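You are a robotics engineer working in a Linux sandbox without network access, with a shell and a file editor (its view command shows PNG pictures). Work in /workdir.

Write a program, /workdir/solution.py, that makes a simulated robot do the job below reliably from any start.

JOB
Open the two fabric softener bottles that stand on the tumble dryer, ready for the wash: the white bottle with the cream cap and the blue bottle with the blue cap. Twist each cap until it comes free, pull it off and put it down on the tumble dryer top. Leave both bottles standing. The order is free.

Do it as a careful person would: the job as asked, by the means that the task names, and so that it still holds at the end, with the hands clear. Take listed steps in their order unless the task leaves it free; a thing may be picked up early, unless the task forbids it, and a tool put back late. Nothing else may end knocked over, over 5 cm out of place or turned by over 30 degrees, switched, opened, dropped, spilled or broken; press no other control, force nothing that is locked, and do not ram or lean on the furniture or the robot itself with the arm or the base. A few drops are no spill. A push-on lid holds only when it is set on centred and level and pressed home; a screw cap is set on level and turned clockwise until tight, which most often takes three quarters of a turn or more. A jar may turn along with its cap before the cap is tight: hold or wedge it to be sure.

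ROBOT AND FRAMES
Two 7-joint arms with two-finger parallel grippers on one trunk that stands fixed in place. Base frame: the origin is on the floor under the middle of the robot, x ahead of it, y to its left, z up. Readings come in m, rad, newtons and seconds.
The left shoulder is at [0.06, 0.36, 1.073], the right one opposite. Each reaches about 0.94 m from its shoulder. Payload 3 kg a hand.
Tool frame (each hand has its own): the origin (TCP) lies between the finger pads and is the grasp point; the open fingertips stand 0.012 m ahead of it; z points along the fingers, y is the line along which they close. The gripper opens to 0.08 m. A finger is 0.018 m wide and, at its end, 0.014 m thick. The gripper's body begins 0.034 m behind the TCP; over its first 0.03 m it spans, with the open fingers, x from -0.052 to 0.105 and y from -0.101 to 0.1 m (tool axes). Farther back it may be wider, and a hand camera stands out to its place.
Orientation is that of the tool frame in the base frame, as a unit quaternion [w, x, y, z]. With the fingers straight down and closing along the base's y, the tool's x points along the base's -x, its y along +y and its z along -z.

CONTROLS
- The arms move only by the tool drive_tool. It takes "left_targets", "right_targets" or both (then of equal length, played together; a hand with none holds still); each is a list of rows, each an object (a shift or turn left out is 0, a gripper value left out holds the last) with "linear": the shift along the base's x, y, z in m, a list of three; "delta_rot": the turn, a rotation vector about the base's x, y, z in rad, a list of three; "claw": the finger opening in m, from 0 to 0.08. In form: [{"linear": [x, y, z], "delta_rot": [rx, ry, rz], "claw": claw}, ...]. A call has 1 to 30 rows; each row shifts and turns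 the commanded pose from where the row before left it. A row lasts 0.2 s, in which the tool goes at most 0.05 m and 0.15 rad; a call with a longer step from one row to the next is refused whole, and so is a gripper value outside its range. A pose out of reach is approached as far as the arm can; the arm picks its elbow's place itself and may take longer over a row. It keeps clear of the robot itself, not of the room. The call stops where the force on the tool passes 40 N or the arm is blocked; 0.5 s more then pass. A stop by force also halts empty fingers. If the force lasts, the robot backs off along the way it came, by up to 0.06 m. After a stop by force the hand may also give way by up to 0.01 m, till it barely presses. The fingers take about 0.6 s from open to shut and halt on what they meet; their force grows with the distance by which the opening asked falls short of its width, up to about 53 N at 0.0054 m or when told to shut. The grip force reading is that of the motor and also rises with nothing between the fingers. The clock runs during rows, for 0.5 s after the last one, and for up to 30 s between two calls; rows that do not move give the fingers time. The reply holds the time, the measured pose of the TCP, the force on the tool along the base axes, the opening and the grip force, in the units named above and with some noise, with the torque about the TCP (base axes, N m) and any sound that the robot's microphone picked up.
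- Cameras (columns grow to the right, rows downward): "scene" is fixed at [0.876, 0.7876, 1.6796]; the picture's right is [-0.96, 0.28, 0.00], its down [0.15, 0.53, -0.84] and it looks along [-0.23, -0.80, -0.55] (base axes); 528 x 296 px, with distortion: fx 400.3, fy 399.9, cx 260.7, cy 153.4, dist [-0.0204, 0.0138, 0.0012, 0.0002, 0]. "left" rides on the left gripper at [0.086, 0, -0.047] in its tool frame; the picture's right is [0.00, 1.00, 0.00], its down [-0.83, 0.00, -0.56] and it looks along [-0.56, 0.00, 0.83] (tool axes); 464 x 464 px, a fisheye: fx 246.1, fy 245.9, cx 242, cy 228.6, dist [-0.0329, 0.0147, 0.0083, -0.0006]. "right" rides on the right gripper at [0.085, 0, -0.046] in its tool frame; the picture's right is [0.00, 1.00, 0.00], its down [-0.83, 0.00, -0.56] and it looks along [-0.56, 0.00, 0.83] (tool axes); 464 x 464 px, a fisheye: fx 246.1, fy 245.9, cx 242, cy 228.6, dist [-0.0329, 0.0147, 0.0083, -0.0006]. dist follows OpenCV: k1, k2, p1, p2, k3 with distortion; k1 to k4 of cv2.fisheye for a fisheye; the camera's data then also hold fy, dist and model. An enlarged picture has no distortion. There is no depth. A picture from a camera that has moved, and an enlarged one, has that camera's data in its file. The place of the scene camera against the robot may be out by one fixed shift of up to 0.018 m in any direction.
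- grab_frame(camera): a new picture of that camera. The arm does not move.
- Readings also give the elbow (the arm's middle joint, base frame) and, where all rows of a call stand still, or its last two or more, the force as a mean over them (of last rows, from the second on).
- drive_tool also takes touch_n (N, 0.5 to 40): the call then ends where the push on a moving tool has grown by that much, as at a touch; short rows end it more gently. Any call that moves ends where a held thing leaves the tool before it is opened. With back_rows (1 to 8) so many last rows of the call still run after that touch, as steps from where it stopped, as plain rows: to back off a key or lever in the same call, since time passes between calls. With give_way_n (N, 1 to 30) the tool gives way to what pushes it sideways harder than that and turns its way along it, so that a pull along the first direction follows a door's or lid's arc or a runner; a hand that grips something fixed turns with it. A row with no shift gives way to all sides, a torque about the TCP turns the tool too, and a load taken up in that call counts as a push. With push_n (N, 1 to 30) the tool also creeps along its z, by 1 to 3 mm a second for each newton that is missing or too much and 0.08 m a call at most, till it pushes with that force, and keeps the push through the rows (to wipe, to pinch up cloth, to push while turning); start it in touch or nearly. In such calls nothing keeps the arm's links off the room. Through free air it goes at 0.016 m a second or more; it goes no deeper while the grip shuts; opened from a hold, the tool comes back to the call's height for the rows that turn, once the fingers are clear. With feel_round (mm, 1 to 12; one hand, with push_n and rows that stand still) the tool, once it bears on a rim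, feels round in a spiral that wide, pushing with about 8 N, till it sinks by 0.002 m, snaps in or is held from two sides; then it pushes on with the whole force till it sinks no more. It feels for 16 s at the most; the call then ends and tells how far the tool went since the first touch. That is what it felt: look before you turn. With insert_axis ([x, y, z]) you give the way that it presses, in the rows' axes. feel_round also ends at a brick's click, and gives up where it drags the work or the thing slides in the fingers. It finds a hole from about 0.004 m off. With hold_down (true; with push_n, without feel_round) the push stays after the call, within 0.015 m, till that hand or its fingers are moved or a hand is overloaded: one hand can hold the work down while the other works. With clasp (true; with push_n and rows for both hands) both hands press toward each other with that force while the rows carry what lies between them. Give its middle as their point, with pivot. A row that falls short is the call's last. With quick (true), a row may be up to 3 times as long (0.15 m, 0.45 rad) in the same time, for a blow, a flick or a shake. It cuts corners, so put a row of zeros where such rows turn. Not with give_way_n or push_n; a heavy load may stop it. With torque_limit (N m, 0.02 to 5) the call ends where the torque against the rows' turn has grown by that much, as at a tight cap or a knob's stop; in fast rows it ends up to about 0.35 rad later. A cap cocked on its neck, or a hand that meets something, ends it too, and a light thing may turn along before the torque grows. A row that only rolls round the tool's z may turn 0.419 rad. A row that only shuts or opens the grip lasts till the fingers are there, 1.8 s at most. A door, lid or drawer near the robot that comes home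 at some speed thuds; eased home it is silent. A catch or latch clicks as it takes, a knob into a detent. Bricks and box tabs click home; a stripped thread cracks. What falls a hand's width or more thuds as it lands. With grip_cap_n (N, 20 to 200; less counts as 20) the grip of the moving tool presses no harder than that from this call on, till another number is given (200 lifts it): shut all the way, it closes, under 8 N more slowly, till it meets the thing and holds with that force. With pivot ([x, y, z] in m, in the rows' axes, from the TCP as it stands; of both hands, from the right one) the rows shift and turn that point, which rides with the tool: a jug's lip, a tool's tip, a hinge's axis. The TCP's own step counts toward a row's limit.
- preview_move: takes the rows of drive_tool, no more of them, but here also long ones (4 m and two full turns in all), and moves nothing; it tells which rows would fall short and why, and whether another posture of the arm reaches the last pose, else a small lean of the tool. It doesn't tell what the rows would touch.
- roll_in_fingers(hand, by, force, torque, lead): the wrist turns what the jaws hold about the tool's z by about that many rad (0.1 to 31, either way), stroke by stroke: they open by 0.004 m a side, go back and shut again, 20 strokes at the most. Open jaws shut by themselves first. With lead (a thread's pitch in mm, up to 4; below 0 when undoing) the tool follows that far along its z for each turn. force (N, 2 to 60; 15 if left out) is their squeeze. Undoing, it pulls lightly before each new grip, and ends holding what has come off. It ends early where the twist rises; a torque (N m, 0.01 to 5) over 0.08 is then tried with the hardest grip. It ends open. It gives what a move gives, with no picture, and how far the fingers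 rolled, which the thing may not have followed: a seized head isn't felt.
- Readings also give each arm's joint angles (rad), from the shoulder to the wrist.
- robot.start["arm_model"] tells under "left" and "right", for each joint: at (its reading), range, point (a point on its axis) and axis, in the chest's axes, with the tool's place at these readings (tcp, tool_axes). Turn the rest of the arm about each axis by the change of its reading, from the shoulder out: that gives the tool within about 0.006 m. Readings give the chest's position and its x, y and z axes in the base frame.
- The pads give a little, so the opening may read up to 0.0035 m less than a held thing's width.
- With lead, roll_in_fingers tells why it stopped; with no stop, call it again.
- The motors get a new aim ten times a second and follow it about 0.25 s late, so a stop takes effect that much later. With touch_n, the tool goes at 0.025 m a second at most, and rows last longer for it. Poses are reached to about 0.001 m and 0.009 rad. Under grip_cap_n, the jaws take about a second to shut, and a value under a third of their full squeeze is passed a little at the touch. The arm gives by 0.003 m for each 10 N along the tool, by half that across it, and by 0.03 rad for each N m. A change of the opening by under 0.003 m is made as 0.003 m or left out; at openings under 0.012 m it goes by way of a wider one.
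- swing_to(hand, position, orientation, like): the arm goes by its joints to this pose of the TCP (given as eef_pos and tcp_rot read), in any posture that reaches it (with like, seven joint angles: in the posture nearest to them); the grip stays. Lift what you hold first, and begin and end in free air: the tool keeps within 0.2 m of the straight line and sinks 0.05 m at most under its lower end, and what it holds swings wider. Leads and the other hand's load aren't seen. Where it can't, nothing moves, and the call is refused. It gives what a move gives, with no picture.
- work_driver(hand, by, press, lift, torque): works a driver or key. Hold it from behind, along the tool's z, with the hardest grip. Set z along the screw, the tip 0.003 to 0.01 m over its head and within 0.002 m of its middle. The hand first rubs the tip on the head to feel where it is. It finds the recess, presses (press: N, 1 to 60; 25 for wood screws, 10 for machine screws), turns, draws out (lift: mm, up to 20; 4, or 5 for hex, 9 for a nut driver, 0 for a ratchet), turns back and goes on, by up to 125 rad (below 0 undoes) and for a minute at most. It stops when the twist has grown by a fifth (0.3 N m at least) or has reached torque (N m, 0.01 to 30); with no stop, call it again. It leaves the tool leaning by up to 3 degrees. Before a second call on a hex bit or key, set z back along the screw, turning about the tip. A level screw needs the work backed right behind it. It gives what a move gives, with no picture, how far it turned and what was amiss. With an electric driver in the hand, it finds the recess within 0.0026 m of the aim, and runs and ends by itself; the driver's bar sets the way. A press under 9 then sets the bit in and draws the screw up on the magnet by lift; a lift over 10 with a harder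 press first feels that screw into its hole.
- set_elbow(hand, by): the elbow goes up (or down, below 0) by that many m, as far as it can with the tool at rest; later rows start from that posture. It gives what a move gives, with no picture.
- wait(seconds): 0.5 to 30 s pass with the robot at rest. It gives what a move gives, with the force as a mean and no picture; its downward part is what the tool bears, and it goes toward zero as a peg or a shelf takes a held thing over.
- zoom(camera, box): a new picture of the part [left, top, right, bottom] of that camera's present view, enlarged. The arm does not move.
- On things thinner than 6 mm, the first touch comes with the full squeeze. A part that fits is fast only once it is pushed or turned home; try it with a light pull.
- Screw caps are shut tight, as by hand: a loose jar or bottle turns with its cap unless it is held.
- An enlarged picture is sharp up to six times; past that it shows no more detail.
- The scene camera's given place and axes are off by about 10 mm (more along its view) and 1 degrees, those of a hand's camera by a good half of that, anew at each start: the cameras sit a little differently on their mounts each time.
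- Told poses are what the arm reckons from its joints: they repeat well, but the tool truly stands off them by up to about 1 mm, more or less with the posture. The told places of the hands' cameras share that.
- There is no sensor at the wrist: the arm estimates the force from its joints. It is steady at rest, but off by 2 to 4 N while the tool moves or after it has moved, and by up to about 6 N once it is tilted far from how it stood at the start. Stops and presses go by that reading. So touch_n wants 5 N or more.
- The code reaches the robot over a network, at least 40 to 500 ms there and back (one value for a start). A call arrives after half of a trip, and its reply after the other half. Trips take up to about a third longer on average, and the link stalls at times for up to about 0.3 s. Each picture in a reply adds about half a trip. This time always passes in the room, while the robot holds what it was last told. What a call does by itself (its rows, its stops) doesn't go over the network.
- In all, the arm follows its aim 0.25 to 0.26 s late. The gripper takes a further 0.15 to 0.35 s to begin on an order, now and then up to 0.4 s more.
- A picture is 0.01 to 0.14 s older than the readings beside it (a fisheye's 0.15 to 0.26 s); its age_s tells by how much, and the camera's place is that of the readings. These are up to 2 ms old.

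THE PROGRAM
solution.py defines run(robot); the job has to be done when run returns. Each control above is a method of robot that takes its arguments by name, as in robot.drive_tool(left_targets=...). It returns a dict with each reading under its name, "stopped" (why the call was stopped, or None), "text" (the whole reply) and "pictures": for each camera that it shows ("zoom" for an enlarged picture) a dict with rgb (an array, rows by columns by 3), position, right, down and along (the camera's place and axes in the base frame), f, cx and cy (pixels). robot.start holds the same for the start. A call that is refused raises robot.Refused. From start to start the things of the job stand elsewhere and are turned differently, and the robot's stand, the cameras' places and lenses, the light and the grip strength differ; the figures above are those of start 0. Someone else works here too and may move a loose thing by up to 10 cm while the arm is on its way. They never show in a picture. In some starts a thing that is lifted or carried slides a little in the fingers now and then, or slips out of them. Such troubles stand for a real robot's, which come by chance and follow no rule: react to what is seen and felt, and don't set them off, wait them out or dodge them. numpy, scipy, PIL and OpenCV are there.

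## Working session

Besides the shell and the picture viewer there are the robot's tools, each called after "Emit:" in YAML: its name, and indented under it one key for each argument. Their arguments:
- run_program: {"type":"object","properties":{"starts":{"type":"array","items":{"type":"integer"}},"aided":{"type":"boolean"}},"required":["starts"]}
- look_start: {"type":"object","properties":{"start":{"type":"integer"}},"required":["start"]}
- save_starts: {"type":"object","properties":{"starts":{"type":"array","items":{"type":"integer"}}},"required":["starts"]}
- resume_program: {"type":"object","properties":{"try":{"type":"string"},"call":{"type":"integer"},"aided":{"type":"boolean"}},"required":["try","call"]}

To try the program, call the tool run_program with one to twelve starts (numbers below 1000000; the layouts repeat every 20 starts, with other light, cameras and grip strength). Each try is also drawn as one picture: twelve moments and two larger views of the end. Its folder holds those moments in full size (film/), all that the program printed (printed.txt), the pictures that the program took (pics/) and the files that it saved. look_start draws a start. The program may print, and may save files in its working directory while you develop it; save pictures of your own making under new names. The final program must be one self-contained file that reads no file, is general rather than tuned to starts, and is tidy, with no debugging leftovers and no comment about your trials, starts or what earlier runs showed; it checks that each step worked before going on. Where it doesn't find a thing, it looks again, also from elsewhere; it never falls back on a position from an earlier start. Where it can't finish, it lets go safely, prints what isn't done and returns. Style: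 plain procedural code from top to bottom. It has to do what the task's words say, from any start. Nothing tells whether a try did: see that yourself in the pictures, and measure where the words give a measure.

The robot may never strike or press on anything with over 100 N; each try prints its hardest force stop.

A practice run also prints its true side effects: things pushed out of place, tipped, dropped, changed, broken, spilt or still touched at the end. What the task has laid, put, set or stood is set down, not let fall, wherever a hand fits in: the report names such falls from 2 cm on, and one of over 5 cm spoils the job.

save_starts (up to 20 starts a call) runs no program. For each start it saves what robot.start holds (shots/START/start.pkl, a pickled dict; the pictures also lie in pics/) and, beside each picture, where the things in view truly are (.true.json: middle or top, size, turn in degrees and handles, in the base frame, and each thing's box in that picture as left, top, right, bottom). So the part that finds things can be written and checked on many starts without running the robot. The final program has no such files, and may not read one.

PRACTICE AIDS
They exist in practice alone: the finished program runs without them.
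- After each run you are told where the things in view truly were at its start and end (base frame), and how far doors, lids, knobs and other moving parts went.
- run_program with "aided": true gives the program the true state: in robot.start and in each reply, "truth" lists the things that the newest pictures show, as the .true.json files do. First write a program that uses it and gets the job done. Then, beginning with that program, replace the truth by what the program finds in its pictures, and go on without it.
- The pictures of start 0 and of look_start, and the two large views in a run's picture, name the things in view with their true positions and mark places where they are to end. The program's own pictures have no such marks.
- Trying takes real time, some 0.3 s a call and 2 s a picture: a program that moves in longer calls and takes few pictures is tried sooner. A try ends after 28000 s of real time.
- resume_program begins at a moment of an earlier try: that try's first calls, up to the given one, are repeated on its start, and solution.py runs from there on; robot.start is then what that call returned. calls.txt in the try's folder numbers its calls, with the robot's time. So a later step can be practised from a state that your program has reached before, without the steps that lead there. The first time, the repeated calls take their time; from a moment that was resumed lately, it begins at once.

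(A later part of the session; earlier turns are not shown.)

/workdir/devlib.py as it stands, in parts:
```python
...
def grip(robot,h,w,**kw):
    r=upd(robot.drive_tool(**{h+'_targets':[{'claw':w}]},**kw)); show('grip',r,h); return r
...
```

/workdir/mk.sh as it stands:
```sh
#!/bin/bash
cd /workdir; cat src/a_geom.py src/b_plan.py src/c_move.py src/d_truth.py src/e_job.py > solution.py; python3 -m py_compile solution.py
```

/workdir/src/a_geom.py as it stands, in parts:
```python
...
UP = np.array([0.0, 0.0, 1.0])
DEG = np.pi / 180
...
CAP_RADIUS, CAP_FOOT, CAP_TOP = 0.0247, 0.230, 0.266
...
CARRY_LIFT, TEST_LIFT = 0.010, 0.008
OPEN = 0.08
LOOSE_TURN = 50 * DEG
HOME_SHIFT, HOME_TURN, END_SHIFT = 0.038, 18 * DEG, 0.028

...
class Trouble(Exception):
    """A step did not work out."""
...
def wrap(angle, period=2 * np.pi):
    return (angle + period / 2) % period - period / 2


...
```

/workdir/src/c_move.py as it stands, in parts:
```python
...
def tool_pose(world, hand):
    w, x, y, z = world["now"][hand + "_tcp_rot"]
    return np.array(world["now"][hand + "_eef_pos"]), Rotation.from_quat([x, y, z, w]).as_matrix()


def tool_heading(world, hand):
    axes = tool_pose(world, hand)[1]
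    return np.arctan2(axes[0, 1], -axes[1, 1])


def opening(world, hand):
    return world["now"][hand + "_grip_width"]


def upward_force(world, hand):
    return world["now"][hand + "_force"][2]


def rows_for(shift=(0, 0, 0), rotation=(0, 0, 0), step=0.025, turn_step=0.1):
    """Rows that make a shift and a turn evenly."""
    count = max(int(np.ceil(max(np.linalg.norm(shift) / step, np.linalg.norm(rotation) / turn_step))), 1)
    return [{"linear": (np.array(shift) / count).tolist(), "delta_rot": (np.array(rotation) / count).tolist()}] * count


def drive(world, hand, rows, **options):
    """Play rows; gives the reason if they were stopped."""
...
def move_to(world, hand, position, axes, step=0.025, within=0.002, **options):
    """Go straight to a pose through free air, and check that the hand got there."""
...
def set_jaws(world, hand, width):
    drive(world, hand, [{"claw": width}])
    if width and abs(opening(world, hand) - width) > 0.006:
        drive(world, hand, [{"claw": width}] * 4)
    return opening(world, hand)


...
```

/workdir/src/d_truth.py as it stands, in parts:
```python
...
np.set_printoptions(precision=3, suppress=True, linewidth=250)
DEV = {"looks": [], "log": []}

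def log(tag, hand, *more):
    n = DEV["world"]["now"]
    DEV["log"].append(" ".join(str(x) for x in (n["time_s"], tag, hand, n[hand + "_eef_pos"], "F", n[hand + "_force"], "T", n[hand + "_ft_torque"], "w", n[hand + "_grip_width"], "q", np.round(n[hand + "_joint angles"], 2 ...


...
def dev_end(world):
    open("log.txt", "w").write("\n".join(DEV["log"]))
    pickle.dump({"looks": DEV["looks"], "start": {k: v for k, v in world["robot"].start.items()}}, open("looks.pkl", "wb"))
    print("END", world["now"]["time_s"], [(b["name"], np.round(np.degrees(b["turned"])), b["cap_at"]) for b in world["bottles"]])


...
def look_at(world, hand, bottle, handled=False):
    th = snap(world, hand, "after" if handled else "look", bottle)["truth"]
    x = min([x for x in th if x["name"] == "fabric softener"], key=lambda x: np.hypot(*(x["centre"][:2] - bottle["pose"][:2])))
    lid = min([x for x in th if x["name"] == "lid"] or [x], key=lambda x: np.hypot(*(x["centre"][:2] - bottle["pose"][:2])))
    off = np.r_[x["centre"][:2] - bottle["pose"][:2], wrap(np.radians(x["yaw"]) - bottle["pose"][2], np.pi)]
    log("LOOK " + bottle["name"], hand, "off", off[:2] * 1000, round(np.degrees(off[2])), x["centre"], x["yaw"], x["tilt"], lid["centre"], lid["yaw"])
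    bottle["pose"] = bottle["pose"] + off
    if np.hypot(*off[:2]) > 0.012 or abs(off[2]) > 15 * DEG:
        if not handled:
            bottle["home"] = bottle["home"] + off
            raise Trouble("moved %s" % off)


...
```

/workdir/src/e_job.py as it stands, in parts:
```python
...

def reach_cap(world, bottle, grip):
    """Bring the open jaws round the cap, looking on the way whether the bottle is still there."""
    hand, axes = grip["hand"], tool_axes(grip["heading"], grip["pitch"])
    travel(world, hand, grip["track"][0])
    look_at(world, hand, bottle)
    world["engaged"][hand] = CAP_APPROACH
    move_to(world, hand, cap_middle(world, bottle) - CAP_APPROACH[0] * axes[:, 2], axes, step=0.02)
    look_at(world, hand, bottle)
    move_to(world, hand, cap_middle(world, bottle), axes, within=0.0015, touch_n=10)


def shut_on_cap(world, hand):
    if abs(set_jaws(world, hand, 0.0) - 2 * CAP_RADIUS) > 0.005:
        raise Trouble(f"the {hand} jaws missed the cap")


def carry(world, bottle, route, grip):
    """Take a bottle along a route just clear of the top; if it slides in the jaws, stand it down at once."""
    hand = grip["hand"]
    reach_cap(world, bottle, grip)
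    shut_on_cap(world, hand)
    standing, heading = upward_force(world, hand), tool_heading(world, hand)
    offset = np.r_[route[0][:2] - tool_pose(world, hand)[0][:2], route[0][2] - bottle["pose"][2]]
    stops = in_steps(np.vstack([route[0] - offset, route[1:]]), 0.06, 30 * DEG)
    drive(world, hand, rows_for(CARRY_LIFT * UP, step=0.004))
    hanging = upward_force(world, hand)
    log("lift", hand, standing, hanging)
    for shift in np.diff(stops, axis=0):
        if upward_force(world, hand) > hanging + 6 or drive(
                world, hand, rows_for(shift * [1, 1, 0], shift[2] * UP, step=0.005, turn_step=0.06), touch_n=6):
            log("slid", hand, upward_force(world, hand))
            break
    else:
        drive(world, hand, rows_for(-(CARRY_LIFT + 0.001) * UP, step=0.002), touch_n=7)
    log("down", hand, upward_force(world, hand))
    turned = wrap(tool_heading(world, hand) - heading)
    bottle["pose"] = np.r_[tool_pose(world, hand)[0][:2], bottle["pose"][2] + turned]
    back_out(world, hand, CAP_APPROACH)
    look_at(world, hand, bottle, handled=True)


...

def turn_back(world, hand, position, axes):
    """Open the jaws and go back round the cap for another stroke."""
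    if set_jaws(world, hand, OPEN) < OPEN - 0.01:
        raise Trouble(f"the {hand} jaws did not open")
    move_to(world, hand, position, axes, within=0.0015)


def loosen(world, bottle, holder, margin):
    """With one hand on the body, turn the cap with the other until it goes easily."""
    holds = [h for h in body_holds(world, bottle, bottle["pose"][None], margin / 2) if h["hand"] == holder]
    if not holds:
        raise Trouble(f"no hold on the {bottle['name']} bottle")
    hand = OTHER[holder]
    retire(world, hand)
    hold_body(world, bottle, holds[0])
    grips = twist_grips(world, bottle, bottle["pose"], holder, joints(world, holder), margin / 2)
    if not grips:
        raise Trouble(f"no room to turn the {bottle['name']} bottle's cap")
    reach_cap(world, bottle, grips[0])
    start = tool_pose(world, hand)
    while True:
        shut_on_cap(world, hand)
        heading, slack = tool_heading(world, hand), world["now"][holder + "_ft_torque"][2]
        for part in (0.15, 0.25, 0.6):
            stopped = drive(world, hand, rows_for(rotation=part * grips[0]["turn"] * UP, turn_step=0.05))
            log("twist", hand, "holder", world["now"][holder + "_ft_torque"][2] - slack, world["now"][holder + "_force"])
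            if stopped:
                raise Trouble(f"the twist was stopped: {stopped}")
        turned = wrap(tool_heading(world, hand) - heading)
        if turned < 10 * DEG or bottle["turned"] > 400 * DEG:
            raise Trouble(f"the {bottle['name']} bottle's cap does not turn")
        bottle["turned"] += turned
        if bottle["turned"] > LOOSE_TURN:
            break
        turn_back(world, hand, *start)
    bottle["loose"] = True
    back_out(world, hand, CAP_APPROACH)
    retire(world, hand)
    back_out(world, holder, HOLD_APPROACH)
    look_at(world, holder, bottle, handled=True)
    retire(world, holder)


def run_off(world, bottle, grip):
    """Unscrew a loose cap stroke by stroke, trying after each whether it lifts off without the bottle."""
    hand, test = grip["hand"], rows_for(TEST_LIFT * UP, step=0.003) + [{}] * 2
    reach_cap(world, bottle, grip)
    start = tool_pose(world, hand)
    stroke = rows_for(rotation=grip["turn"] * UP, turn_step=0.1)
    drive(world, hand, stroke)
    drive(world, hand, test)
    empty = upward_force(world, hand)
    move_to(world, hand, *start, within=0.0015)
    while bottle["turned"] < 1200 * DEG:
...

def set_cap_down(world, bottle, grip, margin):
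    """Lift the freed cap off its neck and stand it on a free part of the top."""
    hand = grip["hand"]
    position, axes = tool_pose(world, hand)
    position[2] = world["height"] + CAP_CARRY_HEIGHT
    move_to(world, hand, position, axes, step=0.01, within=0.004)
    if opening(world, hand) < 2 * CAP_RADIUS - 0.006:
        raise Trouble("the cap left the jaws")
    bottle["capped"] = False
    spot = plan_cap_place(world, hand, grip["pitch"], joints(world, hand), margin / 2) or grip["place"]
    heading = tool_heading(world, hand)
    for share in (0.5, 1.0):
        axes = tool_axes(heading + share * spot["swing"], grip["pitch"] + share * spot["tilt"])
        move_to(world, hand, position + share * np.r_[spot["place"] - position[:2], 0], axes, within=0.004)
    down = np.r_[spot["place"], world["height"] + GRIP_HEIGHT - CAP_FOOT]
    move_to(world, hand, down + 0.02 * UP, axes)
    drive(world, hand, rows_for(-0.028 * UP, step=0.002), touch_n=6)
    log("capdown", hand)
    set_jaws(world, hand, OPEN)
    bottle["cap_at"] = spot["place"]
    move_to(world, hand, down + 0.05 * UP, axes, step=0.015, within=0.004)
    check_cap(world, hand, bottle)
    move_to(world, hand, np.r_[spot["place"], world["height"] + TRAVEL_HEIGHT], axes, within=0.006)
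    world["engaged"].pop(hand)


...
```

View /workdir/runs/012_start0/film.png

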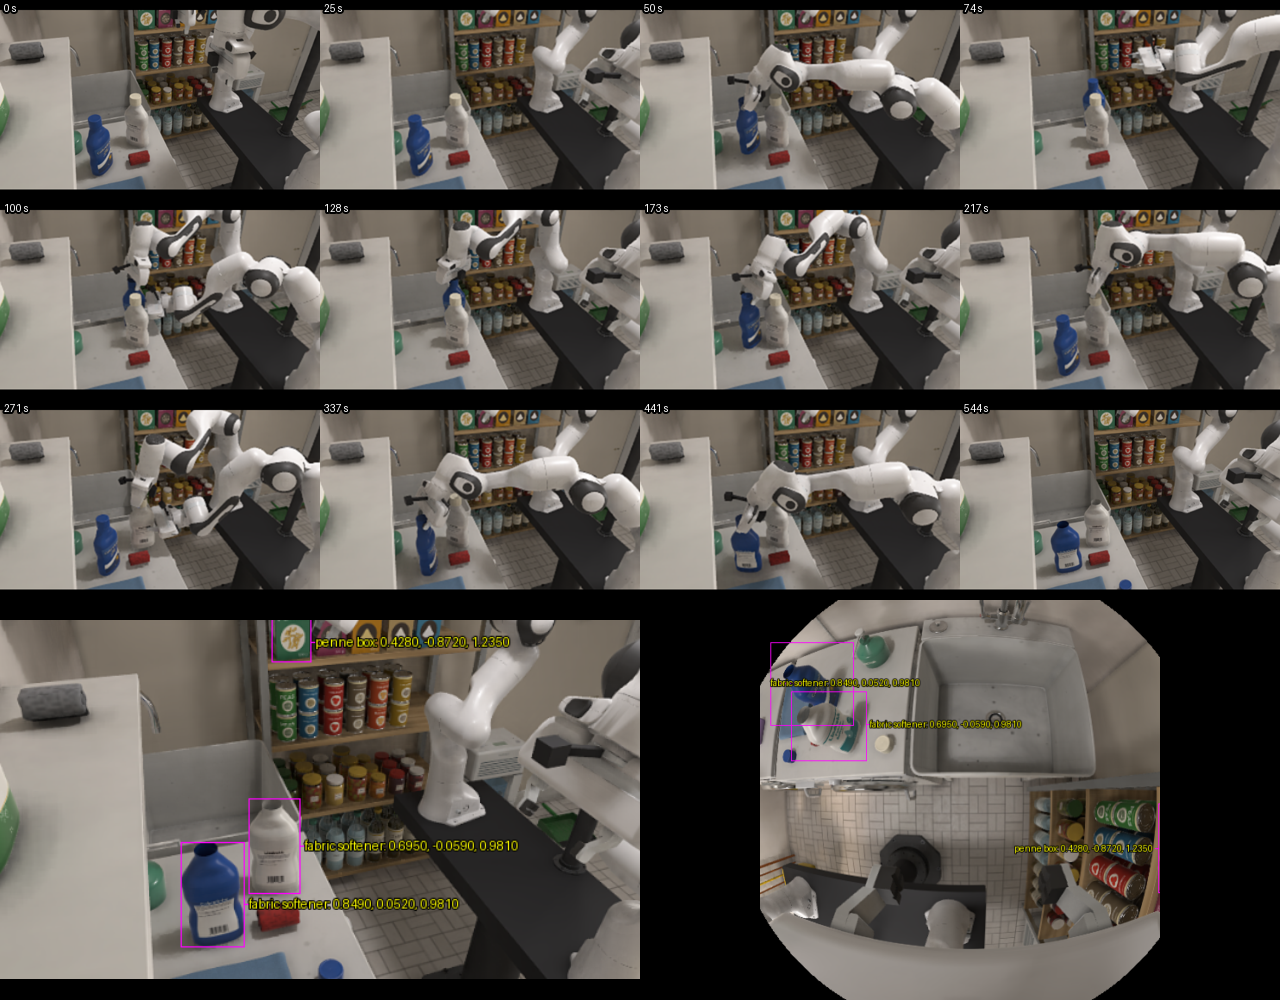

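```bash
cd /workdir && ls -la --time-style=full-iso runs/011_start0/printed.txt runs/012_start0/ solution.py | cut -c30-; grep -n 'REFUSED\|stopped\|dq 0.[1-9]\|dq [1-9]\|sound\|short' runs/012_start0/log.txt | cut -c1-330
```

```text
3 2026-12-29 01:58:25.164495607 +0000 runs/011_start0/printed.txt
4 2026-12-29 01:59:06.044497332 +0000 solution.py



 4096 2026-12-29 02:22:43.688557126 +0000 .
 4096 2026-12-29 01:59:55.492499417 +0000 ..
 7200 1970-01-01 00:00:00.000000000 +0000 calls.txt
 4096 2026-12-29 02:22:43.596557122 +0000 film
19978 1970-01-01 00:00:00.000000000 +0000 film.png
58901 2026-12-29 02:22:05.031716900 +0000 log.txt
87892 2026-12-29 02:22:05.044555496 +0000 looks.pkl
 4096 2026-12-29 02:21:53.465901477 +0000 pics
  223 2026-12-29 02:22:05.044555496 +0000 printed.txt
49574 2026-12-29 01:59:55.504499418 +0000 solution.py
111:172.1   drive11 right [0.8077, -0.0983, 1.11] F [2.8, 0.6, 0.2] T [-0.08, 0.24, 0.06] w 0.0515 q [0.28, 0.48, 0.06, 1.53, -0.02, 0.52, -3.15] stopped in row 8 (right hand): the force on the tool changed by as much as was asked; the commanded pose now lies on the row's line, as far along as the tool got 
147:225.6   drive6 left [0.6829, -0.0486, 1.1141] F [-1.3, -1.5, 3.0] T [0.03, -0.06, 0.05] w 0.0531 q [0.65, 0.5, -0.07, 1.32, -0.06, 1.11, -2.65] stopped in row 4 (left hand): the force on the tool changed by as much as was asked; the commanded pose now lies on the row's line, as far along as the tool got 
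325:460.1   drive14 left [0.6556, 0.2351, 0.872] F [-1.8, -2.5, 0.9] T [0.21, -0.02, 0.4] w 0.0486 q [0.5, 0.46, -0.42, 2.14, -1.45, -0.0, -1.38] stopped in row 12 (left hand): the force on the tool changed by as much as was asked; the commanded pose now lies on the row's line, as far along as the tool got 
368:534.8   drive14 right [0.6553, -0.1903, 0.8679] F [1.0, 0.9, 1.1] T [-0.06, -0.03, -0.01] w 0.0496 q [0.1, 0.44, 0.16, 2.13, -0.18, 0.36, -3.01] stopped in row 14 (right hand): the force on the tool changed by as much as was asked; the commanded pose now lies on the row's line, as far along as the tool got 
```

```bash
cd /workdir && python3 - <<'EOF'
s=open('src/e_job.py').read()
old=s[s.index("def turn_back("):s.index("def loosen(")]
s=s.replace(old,'''def regrip(world, hand, start, rows):
    """Open the jaws, go back round the cap by these rows and shut them again."""
    stopped = drive(world, hand, rows[0] + [{"claw": OPEN}] + rows[1] + [{"claw": 0.0}])
    position, axes = tool_pose(world, hand)
    if stopped or np.linalg.norm(position - start[0]) > 0.004 or np.abs(axes - start[1]).max() > 0.08:
        log("regrip off", hand, position - start[0])
        set_jaws(world, hand, OPEN)
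        move_to(world, hand, *start, within=0.0015)
        set_jaws(world, hand, 0.0)
    check_grip(world, hand)


''')
s=s.replace('''def shut_on_cap(world, hand):
    if abs(set_jaws(world, hand, 0.0) - 2 * CAP_RADIUS) > 0.005:
        raise Trouble(f"the {hand} jaws missed the cap")
''','''def check_grip(world, hand):
    if abs(opening(world, hand) - 2 * CAP_RADIUS) > 0.006:
        raise Trouble(f"the {hand} jaws do not hold the cap")
''')
s=s.replace("def reach_cap(","def take_cap(").replace('"""Bring the open jaws round the cap, looking','"""Grip the cap, looking')
s=s.replace('''within=0.0015, touch_n=10)
''','''within=0.0015, touch_n=10)
    start, force = tool_pose(world, hand), upward_force(world, hand)
    set_jaws(world, hand, 0.0)
    check_grip(world, hand)
    return start, force
''')
s=s.replace('''    reach_cap(world, bottle, grip)
    shut_on_cap(world, hand)
    standing''','''    take_cap(world, bottle, grip)
    standing''')
s=s.replace("route[1:]]), 0.06, 30 * DEG)","route[1:]]), 0.2, 90 * DEG)").replace("step=0.005, turn_step=0.06), touch_n=6)","step=0.008, turn_step=0.08), touch_n=6)")
old=s[s.index('    reach_cap(world, bottle, grips[0])'):s.index('    bottle["loose"] = True')]
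s=s.replace(old,'''    start, stroke = take_cap(world, bottle, grips[0])[0], grips[0]["turn"]
    slack, pace = world["now"][holder + "_ft_torque"][2], 0.06
    for _ in range(8):
        stroke = min(stroke, LOOSE_TURN + 20 * DEG - bottle["turned"])
        heading = tool_heading(world, hand)
        stopped = drive(world, hand, rows_for(rotation=stroke * UP, turn_step=pace))
        torque = world["now"][holder + "_ft_torque"][2] - slack
        log("twist", hand, "holder", round(torque, 2), world["now"][holder + "_force"])
        if stopped:
            raise Trouble(f"the twist was stopped: {stopped}")
        if torque < EASY_TORQUE:
            bottle["turned"] += wrap(tool_heading(world, hand) - heading)
            pace = 0.14
        if bottle["turned"] > LOOSE_TURN:
            break
        regrip(world, hand, start, ([], rows_for(rotation=-stroke * UP, turn_step=0.14)))
    else:
        raise Trouble(f"the {bottle['name']} bottle's cap stays tight")
''')
old=s[s.index('    hand, test = grip["hand"]'):s.index('def set_cap_down(')]
s=s.replace(old,'''    hand, lift = grip["hand"], rows_for(TEST_LIFT * UP, step=0.003)
    start, empty = take_cap(world, bottle, grip)
    for k in range(int(900 * DEG / grip["turn"])):
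        heading = tool_heading(world, hand)
        PRESS = (0.001, 0.0025, 0.004)[(k + DEV["k"]) % 3]
        press = rows_for(-PRESS * UP) + [{}]
        stopped = drive(world, hand, press + rows_for(rotation=grip["turn"] * UP, turn_step=0.14))
        bottle["turned"] += wrap(tool_heading(world, hand) - heading)
        log("stroke", hand, round(np.degrees(bottle["turned"])), "press", PRESS, round(upward_force(world, hand) - empty, 1))
        if stopped:
            raise Trouble(f"the twist was stopped: {stopped}")
        raised = -PRESS
        for height in (TEST_LIFT, 2 * TEST_LIFT):
            drive(world, hand, rows_for((height - raised) * UP, step=0.004) + [{}])
            raised = height
            log("test", hand, round(upward_force(world, hand) - empty, 1))
            if upward_force(world, hand) < empty - FELT_WEIGHT:
                break
        else:
            DEV["k"] += k + 1
            return
        if raised > TEST_LIFT:
            drive(world, hand, rows_for(-TEST_LIFT * UP, step=0.002), touch_n=7)
            set_jaws(world, hand, OPEN)
            move_to(world, hand, *start, within=0.0015)
            regrip(world, hand, start, ([], []))
        else:
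            regrip(world, hand, start, (rows_for(-raised * UP, step=0.004), rows_for(rotation=-grip["turn"] * UP, turn_step=0.14)))
    raise Trouble(f"the {bottle['name']} bottle's cap does not come free")


''')
s=s.replace("rows_for(-0.028 * UP, step=0.002)","rows_for(-0.030 * UP, step=0.002)")
open('src/e_job.py','w').write(s)
s=open('src/a_geom.py').read()
s=s.replace("LOOSE_TURN = 50 * DEG\n","LOOSE_TURN = 105 * DEG\nEASY_TORQUE, FELT_WEIGHT = 0.5, 5.5\n")
open('src/a_geom.py','w').write(s)
s=open('src/d_truth.py').read()
s=s.replace('DEV = {"looks": [], "log": []}','import time\nDEV = {"looks": [], "log": [], "k": 0, "t0": time.time()}')
s=s.replace('''    DEV["log"].append(" ".join(str(x) for x in (n["time_s"], tag,''','''    p = np.array(n[hand + "_eef_pos"][:2])
    near = [min([x for x in n.get("truth", []) if x["name"] == k] or [{}], key=lambda x: np.hypot(*(x.get("centre", [0, 0])[:2] - p))) for k in ("fabric softener", "lid")]
    more = more + ("|", near[0].get("centre"), near[0].get("yaw"), near[0].get("tilt"), near[1].get("centre"), near[1].get("yaw"), "rt%d" % (time.time() - DEV["t0"]))
    DEV["log"].append(" ".join(str(x) for x in (n["time_s"], tag,''')
s=s.replace('''round(np.degrees(off[2])), x["centre"], x["yaw"], x["tilt"], lid["centre"], lid["yaw"])''','''round(np.degrees(off[2])))''')
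s=s.replace('''print("END", world["now"]["time_s"],''','''print("END", world["now"]["time_s"], "real", round(time.time() - DEV["t0"]), "cpu", round(time.process_time()), time.strftime("%H:%M:%S"),''')
s=s.replace("np.round(np.degrees(b[\"turned\"]))","int(np.degrees(b[\"turned\"]))")
open('src/d_truth.py','w').write(s)
EOF
./mk.sh
```

```text
(no output)
```

Emit:
run_program:
  starts: [1,2,12,10]
  aided: true

```text
start 1: the program ran to its end; ended at 364 s after 201 calls; force stops 0; side effects: none; picture: runs/013_start1/film.png
truly, at the start (base frame, m): fabric softener middle [0.629, -0.043, 0.981], turned -58.0 degrees; tumble dryer top top [0.855, 0.05, 0.85], turned -90.0 degrees; fabric softener middle [0.784, -0.126, 0.981], turned -135.0 degrees; lid middle [0.629, -0.043, 1.098], turned -58.0 degrees; lid middle [0.784, -0.126, 1.098], turned -135.0 degrees
truly, at the end (base frame, m): fabric softener middle [0.629, -0.044, 0.981], turned -24.0 degrees; tumble dryer top top [0.855, 0.05, 0.85], turned -90.0 degrees; fabric softener middle [0.785, -0.122, 0.981], turned -86.0 degrees; penne box middle [0.428, -0.872, 1.235], turned -180.0 degrees
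truly, parts that move: soap jar pump slides from 0 (shut) to 13 (open) mm: -0 at the start, -0 to -0 on the way, -0 at the end; tumble dryer program dial turns from 0 (shut) to 315 (open) degrees: -0 at the start, -0 to -0 on the way, -0 at the end; tumble dryer start button slides from 0 (shut) to 2 (open) mm: -0 at the start, -0 to -0 on the way, -0 at the end; tumble dryer power button slides from 0 (shut) to 2 (open) mm: -0 at the start, -0 to -0 on the way, -0 at the end; tumble dryer water tank slides from 0 (shut) to 200 (open) mm: 0 at the start, 0 to 0 on the way, 0 at the end; washing machine program dial turns from 0 (shut) to 315 (open) degrees: -0 at the start, -0 to -0 on the way, -0 at the end
STEP loosen_one blue 25.0
STEP loosen_one white 183.7
STEP open_one blue 247.1
STEP open_one white 302.4
END 364.4 real 863 cpu 12 02:48:19 [('white', 379, array([0.655, 0.285])), ('blue', 331, array([0.655, 0.16 ]))]

start 2: the program ran to its end; ended at 367 s after 198 calls; force stops 0; side effects: none; picture: runs/013_start2/film.png
truly, at the start (base frame, m): fabric softener middle [0.679, -0.126, 0.981], turned 58.0 degrees; tumble dryer top top [0.855, 0.05, 0.85], turned -90.0 degrees; fabric softener middle [0.837, -0.091, 0.981], turned 28.0 degrees; lid middle [0.679, -0.126, 1.098], turned 58.0 degrees; lid middle [0.837, -0.091, 1.098], turned 28.0 degrees
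truly, at the end (base frame, m): fabric softener middle [0.681, -0.125, 0.981], turned 98.0 degrees; tumble dryer top top [0.855, 0.05, 0.85], turned -90.0 degrees; fabric softener middle [0.841, -0.094, 0.981], turned 90.0 degrees; penne box middle [0.428, -0.872, 1.235], turned -180.0 degrees
truly, parts that move: soap jar pump slides from 0 (shut) to 13 (open) mm: -0 at the start, -0 to -0 on the way, -0 at the end; tumble dryer program dial turns from 0 (shut) to 315 (open) degrees: -0 at the start, -0 to -0 on the way, -0 at the end; tumble dryer water tank slides from 0 (shut) to 200 (open) mm: 0 at the start, 0 to 0 on the way, 0 at the end; tumble dryer power button slides from 0 (shut) to 2 (open) mm: -0 at the start, -0 to -0 on the way, -0 at the end; tumble dryer start button slides from 0 (shut) to 2 (open) mm: -0 at the start, -0 to -0 on the way, -0 at the end; tumble dryer door turns from 0 (shut) to 130 (open) degrees: 0 at the start, 0 to 0 on the way, 0 at the end
STEP loosen_one blue 24.6
STEP loosen_one white 146.9
STEP open_one blue 247.3
STEP open_one white 311.6
END 366.8 real 889 cpu 17 02:48:45 [('white', 380, array([0.63, 0.01])), ('blue', 369, array([0.655, 0.16 ]))]

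start 12: the program ran to its end; ended at 530 s after 273 calls; force stops 0; side effects: none; picture: runs/013_start12/film.png
truly, at the start (base frame, m): fabric softener middle [0.836, -0.125, 0.981], turned -52.0 degrees; tumble dryer top top [0.855, 0.05, 0.85], turned -90.0 degrees; fabric softener middle [0.946, 0.06, 0.981], turned -125.0 degrees; lid middle [0.836, -0.125, 1.098], turned -52.0 degrees
truly, at the end (base frame, m): fabric softener middle [0.839, -0.127, 0.981], turned -16.0 degrees; tumble dryer top top [0.855, 0.05, 0.85], turned -90.0 degrees; fabric softener middle [0.922, 0.072, 0.981], turned -48.0 degrees; penne box middle [0.428, -0.872, 1.235], turned -180.0 degrees
truly, parts that move: soap jar pump slides from 0 (shut) to 13 (open) mm: -0 at the start, -0 to -0 on the way, -0 at the end; tumble dryer program dial turns from 0 (shut) to 315 (open) degrees: -0 at the start, -0 to -0 on the way, -0 at the end; tumble dryer water tank slides from 0 (shut) to 200 (open) mm: 0 at the start, 0 to 0 on the way, 0 at the end
STEP loosen_one blue 26.7
STEP loosen_one white 198.3
STEP open_one blue 346.7
STEP open_one white 458.8
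END 529.5 real 1246 cpu 25 02:54:42 [('white', 309, array([ 0.68 , -0.165])), ('blue', 351, array([ 0.73, -0.09]))]

start 10: the program ran to its end; ended at 374 s after 181 calls; force stops 0; side effects: none; picture: runs/013_start10/film.png
truly, at the start (base frame, m): fabric softener middle [0.674, -0.146, 0.981], turned 103.0 degrees; tumble dryer top top [0.905, 0.05, 0.85], turned -90.0 degrees; fabric softener middle [0.889, -0.058, 0.981], turned -90.0 degrees; lid middle [0.674, -0.146, 1.098], turned 103.0 degrees; lid middle [0.889, -0.058, 1.098], turned -90.0 degrees
truly, at the end (base frame, m): fabric softener middle [0.675, -0.146, 0.981], turned 125.0 degrees; tumble dryer top top [0.905, 0.05, 0.85], turned -90.0 degrees; fabric softener middle [0.867, -0.042, 0.981], turned -37.0 degrees; penne box middle [0.478, -0.872, 1.235], turned -180.0 degrees
truly, parts that move: soap jar pump slides from 0 (shut) to 13 (open) mm: -0 at the start, -0 to -0 on the way, -0 at the end; tumble dryer program dial turns from 0 (shut) to 315 (open) degrees: -0 at the start, -0 to -0 on the way, -0 at the end; tumble dryer water tank slides from 0 (shut) to 200 (open) mm: 0 at the start, 0 to 0 on the way, 0 at the end; tumble dryer power button slides from 0 (shut) to 2 (open) mm: -0 at the start, -0 to -0 on the way, -0 at the end
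STEP loosen_one blue 27.4
STEP loosen_one white 180.9
STEP open_one blue 250.0
STEP open_one white 324.5
Setback: the right hand was stopped: stopped in row 7 (right hand): the held thing left the tool; the commanded pose is now the measured one
END 374.1 real 881 cpu 13 02:48:37 [('white', 380, None), ('blue', 329, array([0.68 , 0.135]))]
```

```bash
cd /workdir && cat > sh_log.py <<'EOF'
import sys,re
# compact view of a log: time tag hand F w extra | truth
pat=sys.argv[1]
for d in sys.argv[2:]:
    print('==',d)
    for l in open(d+'/log.txt'):
        if re.search(pat,l):
            l=re.sub(r' q \[[^\]]*\]','',l); l=re.sub(r'np\.float64','',l); l=re.sub(r' rt\d+','',l); l=l.replace(', ',' ').replace('the force on the tool changed by as much as was asked; the commanded pose now lies on the row\'s line as far along as the tool got','TOUCH')
            print(l.rstrip()[:230])
EOF
python3 sh_log.py 'stroke|twist|regrip|slid' runs/013_start{1,2,12,10} | sed -E 's/\[0\.[0-9]+ -?0\.[0-9]+ ([0-9.]+)\] F/z\1 F/' | cut -c1-200
```

```text
== runs/013_start1
44.6 slid right z1.1134 F [-0.2 0.6 0.3] T [0.07 -0.03 0.1] w 0.0526 0.3 | [0.749 -0.14 0.982] -137.0 0 [0.749 -0.141 1.099] -137.0
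105.0 twist left z1.0995 F [-1.2 4.4 1.7] T [-0.28 -0.08 -0.27] w 0.0486 holder 0.04 [-0.6 -4.5 0.9] | [0.646 -0.19 0.982] -143.0 0 [0.646 -0.19 1.099] -113.0
109.9 twist left z1.1 F [1.3 3.5 5.4] T [-0.05 0.36 -0.11] w 0.0488 holder 0.0 [-1.5 -3.4 1.1] | [0.646 -0.19 0.982] -143.0 0 [0.646 -0.19 1.099] -83.0
114.7 twist left z1.1002 F [1.1 2.3 5.8] T [0.05 0.46 -0.11] w 0.0492 holder 0.02 [-0.6 -2.9 0.7] | [0.646 -0.19 0.982] -143.0 0 [0.646 -0.19 1.099] -53.0
119.6 twist left z1.0997 F [-0.5 3.9 5.5] T [-0.2 0.17 -0.23] w 0.0498 holder -0.03 [-1.7 -3.5 1.1] | [0.646 -0.19 0.982] -143.0 0 [0.646 -0.19 1.1] -23.0
161.7 slid right z1.111 F [0.5 0.3 0.6] T [0.14 0.05 0.1] w 0.0538 0.6 | [0.711 -0.156 0.982] -140.0 0 [0.712 -0.157 1.1] -21.0
220.8 twist right z1.1002 F [1.3 -1.1 0.1] T [0.28 0.27 -0.03] w 0.0488 holder -0.09 [-1.6 6.4 3.8] | [0.629 -0.043 0.981] -58.0 0 [0.629 -0.043 1.099] -3.0
226.8 twist right z1.1006 F [1.4 -0.6 2.7] T [0.08 0.26 -0.08] w 0.0488 holder -0.07 [-2.7 6.1 4.7] | [0.629 -0.043 0.981] -58.0 0 [0.629 -0.043 1.1] 53.0
263.2 stroke right z1.1007 F [-1.8 -0.9 1.8] T [0.14 -0.05 -0.09] w 0.0498 190 press 0.001 1.5 | [0.786 -0.123 0.982] -107.0 0 [0.786 -0.123 1.1] 54.0
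272.4 stroke right z1.1013 F [-0.1 -1.7 5.6] T [0.1 0.01 0.0] w 0.0488 261 press 0.0025 5.3 | [0.787 -0.122 0.982] -91.0 0 [0.787 -0.122 1.101] 124.0
281.8 stroke right z1.1014 F [-0.1 -0.1 9.1] T [0.14 0.24 0.17] w 0.0488 331 press 0.004 8.8 | [0.784 -0.121 0.982] -86.0 0 [0.784 -0.122 1.102] -166.0
320.4 stroke left z1.1011 F [0.5 2.0 6.2] T [-0.02 0.04 -0.16] w 0.0498 200 press 0.001 4.8 | [0.628 -0.044 0.981] -40.0 0 [0.628 -0.044 1.101] 142.0
330.6 stroke left z1.1015 F [2.4 1.6 6.6] T [0.03 0.18 -0.14] w 0.0488 290 press 0.0025 5.2 | [0.63 -0.044 0.982] -27.0 0 [0.629 -0.044 1.101] -128.0
341.0 stroke left z1.0999 F [2.2 1.7 7.0] T [-0.14 0.15 0.07] w 0.0498 380 press 0.004 5.6 | [0.629 -0.044 0.981] -24.0 0 [0.629 -0.044 1.102] -37.0
== runs/013_start2
85.6 twist right z1.1009 F [0.5 -1.5 -1.5] T [0.21 -0.28 -0.08] w 0.0491 holder 0.06 [1.5 -0.4 -0.9] | [0.638 -0.015 0.981] -10.0 0 [0.638 -0.015 1.099] 20.0
90.5 twist right z1.1007 F [-0.5 -1.9 -1.4] T [-0.07 -0.23 0.02] w 0.0495 holder -0.1 [1.4 1.2 -1.1] | [0.638 -0.015 0.982] -10.0 0 [0.638 -0.014 1.099] 50.0
95.3 twist right z1.1007 F [-0.7 -1.5 -1.6] T [0.21 -0.23 0.02] w 0.0496 holder 0.07 [1.4 0.8 -0.9] | [0.638 -0.015 0.982] -10.0 0 [0.638 -0.015 1.099] 80.0
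100.1 twist right z1.1006 F [1.1 -0.4 -2.9] T [0.15 0.01 -0.02] w 0.0496 holder 0.05 [1.5 0.9 -0.9] | [0.638 -0.015 0.981] -10.0 0 [0.638 -0.015 1.1] 110.0
203.5 twist right z1.1008 F [0.3 -2.8 -0.3] T [0.3 -0.27 0.02] w 0.0486 holder 0.04 [1.8 3.7 0.3] | [0.679 -0.127 0.981] -12.0 0 [0.679 -0.127 1.099] 43.0
209.5 twist right z1.0998 F [-0.1 -2.0 0.6] T [0.28 -0.13 0.08] w 0.0491 holder 0.03 [2.3 2.2 0.7] | [0.679 -0.127 0.982] -12.0 0 [0.679 -0.127 1.1] 98.0
259.8 stroke right z1.0995 F [-0.4 -0.5 0.9] T [0.23 -0.02 0.13] w 0.0485 170 press 0.001 3.4 | [0.84 -0.094 0.982] 47.0 0 [0.84 -0.094 1.1] -161.0
267.9 stroke right z1.1002 F [0.8 0.1 2.1] T [0.23 -0.25 0.22] w 0.0485 220 press 0.0025 4.6 | [0.841 -0.093 0.982] 56.0 0 [0.841 -0.093 1.101] -110.0
276.2 stroke right z1.1002 F [1.7 0.0 4.1] T [0.24 -0.14 0.11] w 0.0486 270 press 0.004 6.6 | [0.842 -0.094 0.982] 64.0 0 [0.842 -0.094 1.101] -60.0
284.4 stroke right z1.0999 F [-1.7 -2.5 -0.3] T [0.29 -0.31 0.22] w 0.0486 320 press 0.001 2.2 | [0.841 -0.094 0.982] 88.0 0 [0.842 -0.094 1.101] -9.0
292.6 stroke right z1.0994 F [-0.1 -1.8 -0.5] T [0.25 -0.3 0.2] w 0.0486 370 press 0.0025 2.0 | [0.841 -0.094 0.982] 90.0 0 [0.841 -0.094 1.101] 41.0
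325.0 stroke right z1.1012 F [-1.4 -0.4 4.9] T [0.17 -0.16 0.01] w 0.0493 201 press 0.004 7.1 | [0.679 -0.125 0.981] 71.0 0 [0.679 -0.126 1.101] -103.0
335.4 stroke right z1.1006 F [1.7 0.2 1.3] T [0.17 0.04 -0.1] w 0.0495 291 press 0.001 3.5 | [0.679 -0.126 0.982] 93.0 0 [0.679 -0.126 1.101] -12.0
346.1 stroke right z1.1008 F [1.8 -3.4 2.8] T [0.49 -0.02 0.16] w 0.0493 381 press 0.0025 5.0 | [0.681 -0.125 0.981] 98.0 0 [0.681 -0.125 1.102] 78.0
== runs/013_start12
47.1 slid left z1.1113 F [0.9 0.2 0.2] T [-0.07 -0.17 0.05] w 0.0508 0.2 | [0.932 0.055 0.981] -124.0 0 [0.932 0.055 1.098] -124.0
65.3 slid left z1.1113 F [1.5 -2.2 1.6] T [-0.09 0.08 0.22] w 0.0529 1.6 | [0.914 0.043 0.982] -130.0 1 [0.913 0.045 1.099] -130.0
131.1 twist right z1.1 F [0.1 0.7 0.5] T [-0.05 0.03 0.08] w 0.0488 holder 0.04 [2.2 -0.9 1.4] | [0.706 -0.019 0.982] 176.0 0 [0.706 -0.019 1.099] -129.0
137.4 twist right z1.1001 F [-0.3 0.8 0.0] T [-0.04 0.14 0.04] w 0.0492 holder -0.01 [2.2 -0.7 1.6] | [0.706 -0.019 0.982] 176.0 0 [0.705 -0.019 1.1] -75.0
223.1 slid right z1.1126 F [-1.2 1.4 1.3] T [-0.19 0.54 -0.1] w 0.0488 1.3 | [0.818 -0.124 0.982] -43.0 0 [0.818 -0.125 1.099] -43.0
281.8 twist right z1.1002 F [-1.7 0.5 0.6] T [-0.16 -0.04 0.03] w 0.0492 holder 0.13 [2.2 -0.3 1.4] | [0.758 -0.126 0.981] -11.0 0 [0.758 -0.126 1.099] 43.0
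288.3 twist right z1.1007 F [-0.1 0.3 3.4] T [-0.11 0.03 0.05] w 0.0497 holder 0.04 [1.5 -0.8 1.4] | [0.758 -0.126 0.981] -11.0 0 [0.758 -0.126 1.1] 99.0
323.1 slid right z1.1121 F [-0.1 -0.6 1.3] T [0.02 0.06 0.1] w 0.0513 1.3 | [0.823 -0.123 0.982] -47.0 0 [0.822 -0.123 1.1] 62.0
366.0 stroke left z1.0991 F [0.5 2.6 3.2] T [-0.02 -0.05 0.0] w 0.0488 132 press 0.001 2.6 | [0.921 0.073 0.982] -113.0 0 [0.921 0.073 1.1] 7.0
373.0 stroke left z1.1006 F [2.0 0.0 6.3] T [-0.11 -0.14 -0.08] w 0.0485 154 press 0.0025 5.7 | [0.923 0.071 0.982] -111.0 0 [0.923 0.072 1.1] 29.0
380.2 stroke left z1.0996 F [0.7 1.2 6.5] T [-0.01 -0.02 0.18] w 0.0483 176 press 0.004 5.9 | [0.924 0.072 0.981] -103.0 0 [0.924 0.072 1.1] 50.0
387.4 stroke left z1.0999 F [1.7 -1.8 3.8] T [-0.06 -0.17 0.05] w 0.0485 198 press 0.001 3.2 | [0.924 0.072 0.982] -99.0 0 [0.923 0.072 1.1] 72.0
394.4 stroke left z1.1004 F [2.6 1.5 6.1] T [0.01 -0.05 0.02] w 0.0488 220 press 0.0025 5.5 | [0.924 0.072 0.982] -95.0 0 [0.923 0.072 1.101] 94.0
401.5 stroke left z1.0997 F [1.5 -0.2 5.5] T [-0.07 -0.12 0.15] w 0.049 242 press 0.004 4.9 | [0.924 0.072 0.982] -92.0 0 [0.924 0.072 1.101] 116.0
408.7 stroke left z1.1002 F [1.6 -0.5 4.5] T [0.01 0.02 0.1] w 0.0483 264 press 0.001 3.9 | [0.928 0.072 0.982] -85.0 0 [0.927 0.072 1.101] 136.0
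415.7 stroke left z1.1 F [1.9 0.0 4.2] T [-0.14 -0.12 0.02] w 0.0478 286 press 0.0025 3.6 | [0.93 0.072 0.981] -78.0 0 [0.93 0.072 1.101] 157.0
422.9 stroke left z1.0992 F [2.7 -0.6 5.2] T [-0.24 -0.13 -0.03] w 0.0483 308 press 0.004 4.6 | [0.928 0.071 0.982] -67.0 0 [0.928 0.071 1.101] 180.0
430.1 stroke left z1.0994 F [0.6 -0.8 2.6] T [-0.48 -0.25 0.01] w 0.0485 330 press 0.001 2.0 | [0.926 0.071 0.982] -55.0 0 [0.926 0.071 1.101] -157.0
437.1 stroke left z1.0992 F [0.1 -0.2 3.3] T [-0.2 0.08 -0.04] w 0.049 352 press 0.0025 2.7 | [0.922 0.072 0.982] -48.0 0 [0.922 0.071 1.102] -135.0
478.9 stroke right z1.1012 F [-3.0 -1.3 6.8] T [0.08 0.23 0.14] w 0.049 160 press 0.004 5.3 | [0.838 -0.129 0.982] -41.0 0 [0.838 -0.129 1.1] 107.0
487.5 stroke right z1.1022 F [-3.0 -0.7 4.2] T [0.02 0.17 0.14] w 0.0488 210 press 0.001 2.7 | [0.838 -0.129 0.982] -32.0 0 [0.838 -0.129 1.101] 157.0
496.1 stroke right z1.1014 F [-1.0 0.5 4.0] T [0.07 0.16 -0.02] w 0.0485 260 press 0.0025 2.5 | [0.839 -0.128 0.981] -18.0 0 [0.839 -0.128 1.101] -154.0
504.7 stroke right z1.1015 F [-0.2 0.6 5.0] T [0.04 0.01 0.1] w 0.0485 310 press 0.004 3.5 | [0.839 -0.127 0.982] -16.0 0 [0.839 -0.128 1.102] -103.0
== runs/013_start10
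94.4 twist right z1.0995 F [-0.6 -1.9 0.6] T [0.08 -0.11 0.01] w 0.049 holder 0.09 [2.3 3.1 -0.1] | [0.693 -0.016 0.982] -50.0 0 [0.693 -0.016 1.099] -20.0
99.5 twist right z1.0995 F [-0.7 -1.7 -0.6] T [0.03 -0.03 0.04] w 0.0493 holder 0.18 [1.7 3.9 -0.3] | [0.693 -0.016 0.982] -50.0 0 [0.693 -0.016 1.099] 10.0
104.7 twist right z1.0997 F [-0.7 -1.3 0.6] T [0.05 0.06 -0.14] w 0.0497 holder 0.18 [2.4 4.0 -0.9] | [0.693 -0.016 0.982] -49.0 0 [0.693 -0.016 1.1] 39.0
110.0 twist right z1.1005 F [-0.9 -3.1 3.1] T [0.16 -0.04 0.02] w 0.0497 holder 0.07 [3.2 3.8 -0.2] | [0.693 -0.016 0.982] -49.0 0 [0.693 -0.016 1.1] 70.0
148.2 slid right z1.1105 F [-0.3 -1.0 0.3] T [-0.01 -0.13 -0.16] w 0.0508 0.3 | [0.697 -0.022 0.981] -47.0 0 [0.697 -0.022 1.1] 72.0
222.1 twist right z1.1007 F [1.4 -1.5 1.0] T [0.02 0.01 0.1] w 0.049 holder -0.16 [-0.6 2.0 -2.4] | [0.675 -0.146 0.982] 103.0 0 [0.675 -0.146 1.099] 158.0
228.6 twist right z1.1011 F [0.8 0.2 3.7] T [0.0 0.56 -0.12] w 0.0486 holder 0.0 [-0.8 -0.3 -1.4] | [0.675 -0.146 0.982] 103.0 0 [0.675 -0.146 1.1] -147.0
263.3 stroke right z1.0999 F [-0.3 0.0 3.9] T [0.07 -0.05 -0.1] w 0.0493 155 press 0.001 3.7 | [0.865 -0.043 0.981] -76.0 0 [0.865 -0.044 1.1] 66.0
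271.3 stroke right z1.1003 F [1.2 0.4 5.9] T [0.01 0.1 -0.17] w 0.0486 190 press 0.0025 5.7 | [0.866 -0.042 0.982] -63.0 0 [0.866 -0.043 1.1] 101.0
279.2 stroke right z1.1012 F [1.6 -2.0 8.1] T [0.15 0.07 -0.03] w 0.0486 225 press 0.004 7.9 | [0.868 -0.042 0.982] -59.0 0 [0.867 -0.042 1.101] 137.0
287.0 stroke right z1.1005 F [0.5 -0.7 3.5] T [0.18 -0.18 -0.02] w 0.0486 260 press 0.001 3.3 | [0.869 -0.042 0.982] -48.0 0 [0.868 -0.042 1.101] 172.0
295.0 stroke right z1.1005 F [-0.6 -0.2 6.1] T [-0.16 -0.15 -0.15] w 0.0486 295 press 0.0025 5.9 | [0.867 -0.042 0.981] -40.0 0 [0.867 -0.042 1.101] -154.0
302.9 stroke right z1.1002 F [-0.4 0.9 4.7] T [0.12 -0.13 -0.05] w 0.0486 330 press 0.004 4.5 | [0.867 -0.042 0.982] -37.0 0 [0.867 -0.042 1.102] -119.0
338.7 stroke right z1.1014 F [-0.8 0.6 4.8] T [-0.12 -0.04 -0.14] w 0.0497 200 press 0.001 4.4 | [0.674 -0.145 0.981] 116.0 0 [0.674 -0.145 1.101] -57.0
349.3 stroke right z1.1013 F [-2.3 -1.9 5.8] T [0.03 -0.06 -0.12] w 0.049 290 press 0.0025 5.4 | [0.674 -0.145 0.982] 125.0 0 [0.675 -0.145 1.102] 33.0
359.9 stroke right z1.0998 F [-2.0 -1.2 7.0] T [-0.14 0.0 -0.13] w 0.0497 380 press 0.004 6.6 | [0.675 -0.146 0.982] 125.0 0 [0.675 -0.145 1.102] 122.0
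```

```bash
cd /workdir && python3 sh_log.py . runs/013_start10 | tail -16
```

```text
350.8   drive4 right [0.6754 -0.1466 1.1053] F [-0.5 -1.2 -8.9] T [0.1 -0.3 -0.18] w 0.049   | [0.675 -0.146 0.985] 125.0 0 [0.675 -0.146 1.105] 33.0
350.8 test right [0.6754 -0.1466 1.1053] F [-0.5 -1.2 -8.9] T [0.1 -0.3 -0.18] w 0.049 -9.3 | [0.675 -0.146 0.985] 125.0 0 [0.675 -0.146 1.105] 33.0
356.4   drive16 right [0.6754 -0.1462 1.0998] F [1.1 -1.2 -0.3] T [0.07 0.06 0.01] w 0.0497   | [0.675 -0.146 0.982] 125.0 0 [0.675 -0.146 1.101] 33.0
359.9   drive14 right [0.6755 -0.1462 1.0998] F [-2.0 -1.2 7.0] T [-0.14 0.0 -0.13] w 0.0497   | [0.675 -0.146 0.982] 125.0 0 [0.675 -0.145 1.102] 122.0
359.9 stroke right [0.6755 -0.1462 1.0998] F [-2.0 -1.2 7.0] T [-0.14 0.0 -0.13] w 0.0497 380 press 0.004 6.6 | [0.675 -0.146 0.982] 125.0 0 [0.675 -0.145 1.102] 122.0
361.4   drive4 right [0.6754 -0.1462 1.1081] F [-0.3 -1.1 0.2] T [0.0 -0.35 -0.22] w 0.0497   | [0.675 -0.146 0.981] 125.0 0 [0.675 -0.145 1.11] 122.0
361.4 test right [0.6754 -0.1462 1.1081] F [-0.3 -1.1 0.2] T [0.0 -0.35 -0.22] w 0.0497 -0.2 | [0.675 -0.146 0.981] 125.0 0 [0.675 -0.145 1.11] 122.0
362.8   drive3 right [0.6756 -0.1462 1.1168] F [-1.1 -1.1 0.2] T [0.03 -0.4 -0.14] w 0.0497   | [0.675 -0.146 0.981] 125.0 0 [0.675 -0.145 1.118] 122.0
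362.8 test right [0.6756 -0.1462 1.1168] F [-1.1 -1.1 0.2] T [0.03 -0.4 -0.14] w 0.0497 -0.2 | [0.675 -0.146 0.981] 125.0 0 [0.675 -0.145 1.118] 122.0
364.5   drive5 right [0.6751 -0.1461 1.1645] F [0.7 -0.8 -0.8] T [0.08 -0.14 -0.16] w 0.0497   | [0.675 -0.146 0.981] 125.0 0 [0.675 -0.145 1.166] 122.0
366.5   drive9 right [0.6867 -0.1064 1.1646] F [0.5 -0.6 0.0] T [-0.22 -0.09 -0.01] w 0.0047 stopped in row 7 (right hand): the held thing left the tool; the commanded pose is now the measured one {'heard': 'thud'} | [0.675 -0.146
368.0   drive1 right [0.6866 -0.1063 1.1647] F [0.8 -0.7 0.1] T [-0.21 -0.08 -0.02] w 0.0799   | [0.675 -0.146 0.981] 125.0 0 [0.795 -0.001 0.868] 54.0
369.5   drive4 right [0.6751 -0.1045 1.218] F [0.6 -0.6 0.3] T [0.03 0.01 0.13] w 0.0799   | [0.675 -0.146 0.981] 125.0 0 [0.795 -0.001 0.868] 54.0
372.1   swing right [0.4588 -0.4399 1.3303] F [-0.3 -1.0 0.1] T [0.03 0.01 -0.21] w 0.0799 dq 0.05   | [0.675 -0.146 0.981] 125.0 0 None None
373.1   swing right [0.4593 -0.4398 1.3303] F [-0.1 -1.1 0.0] T [0.02 -0.01 -0.2] w 0.0799 dq 0.05   | [0.675 -0.146 0.981] 125.0 0 None None
374.1   swing right [0.4593 -0.4398 1.3303] F [-0.1 -1.1 0.0] T [0.04 0.0 -0.19] w 0.0799 dq 0.05   | [0.675 -0.146 0.981] 125.0 0 None None
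```

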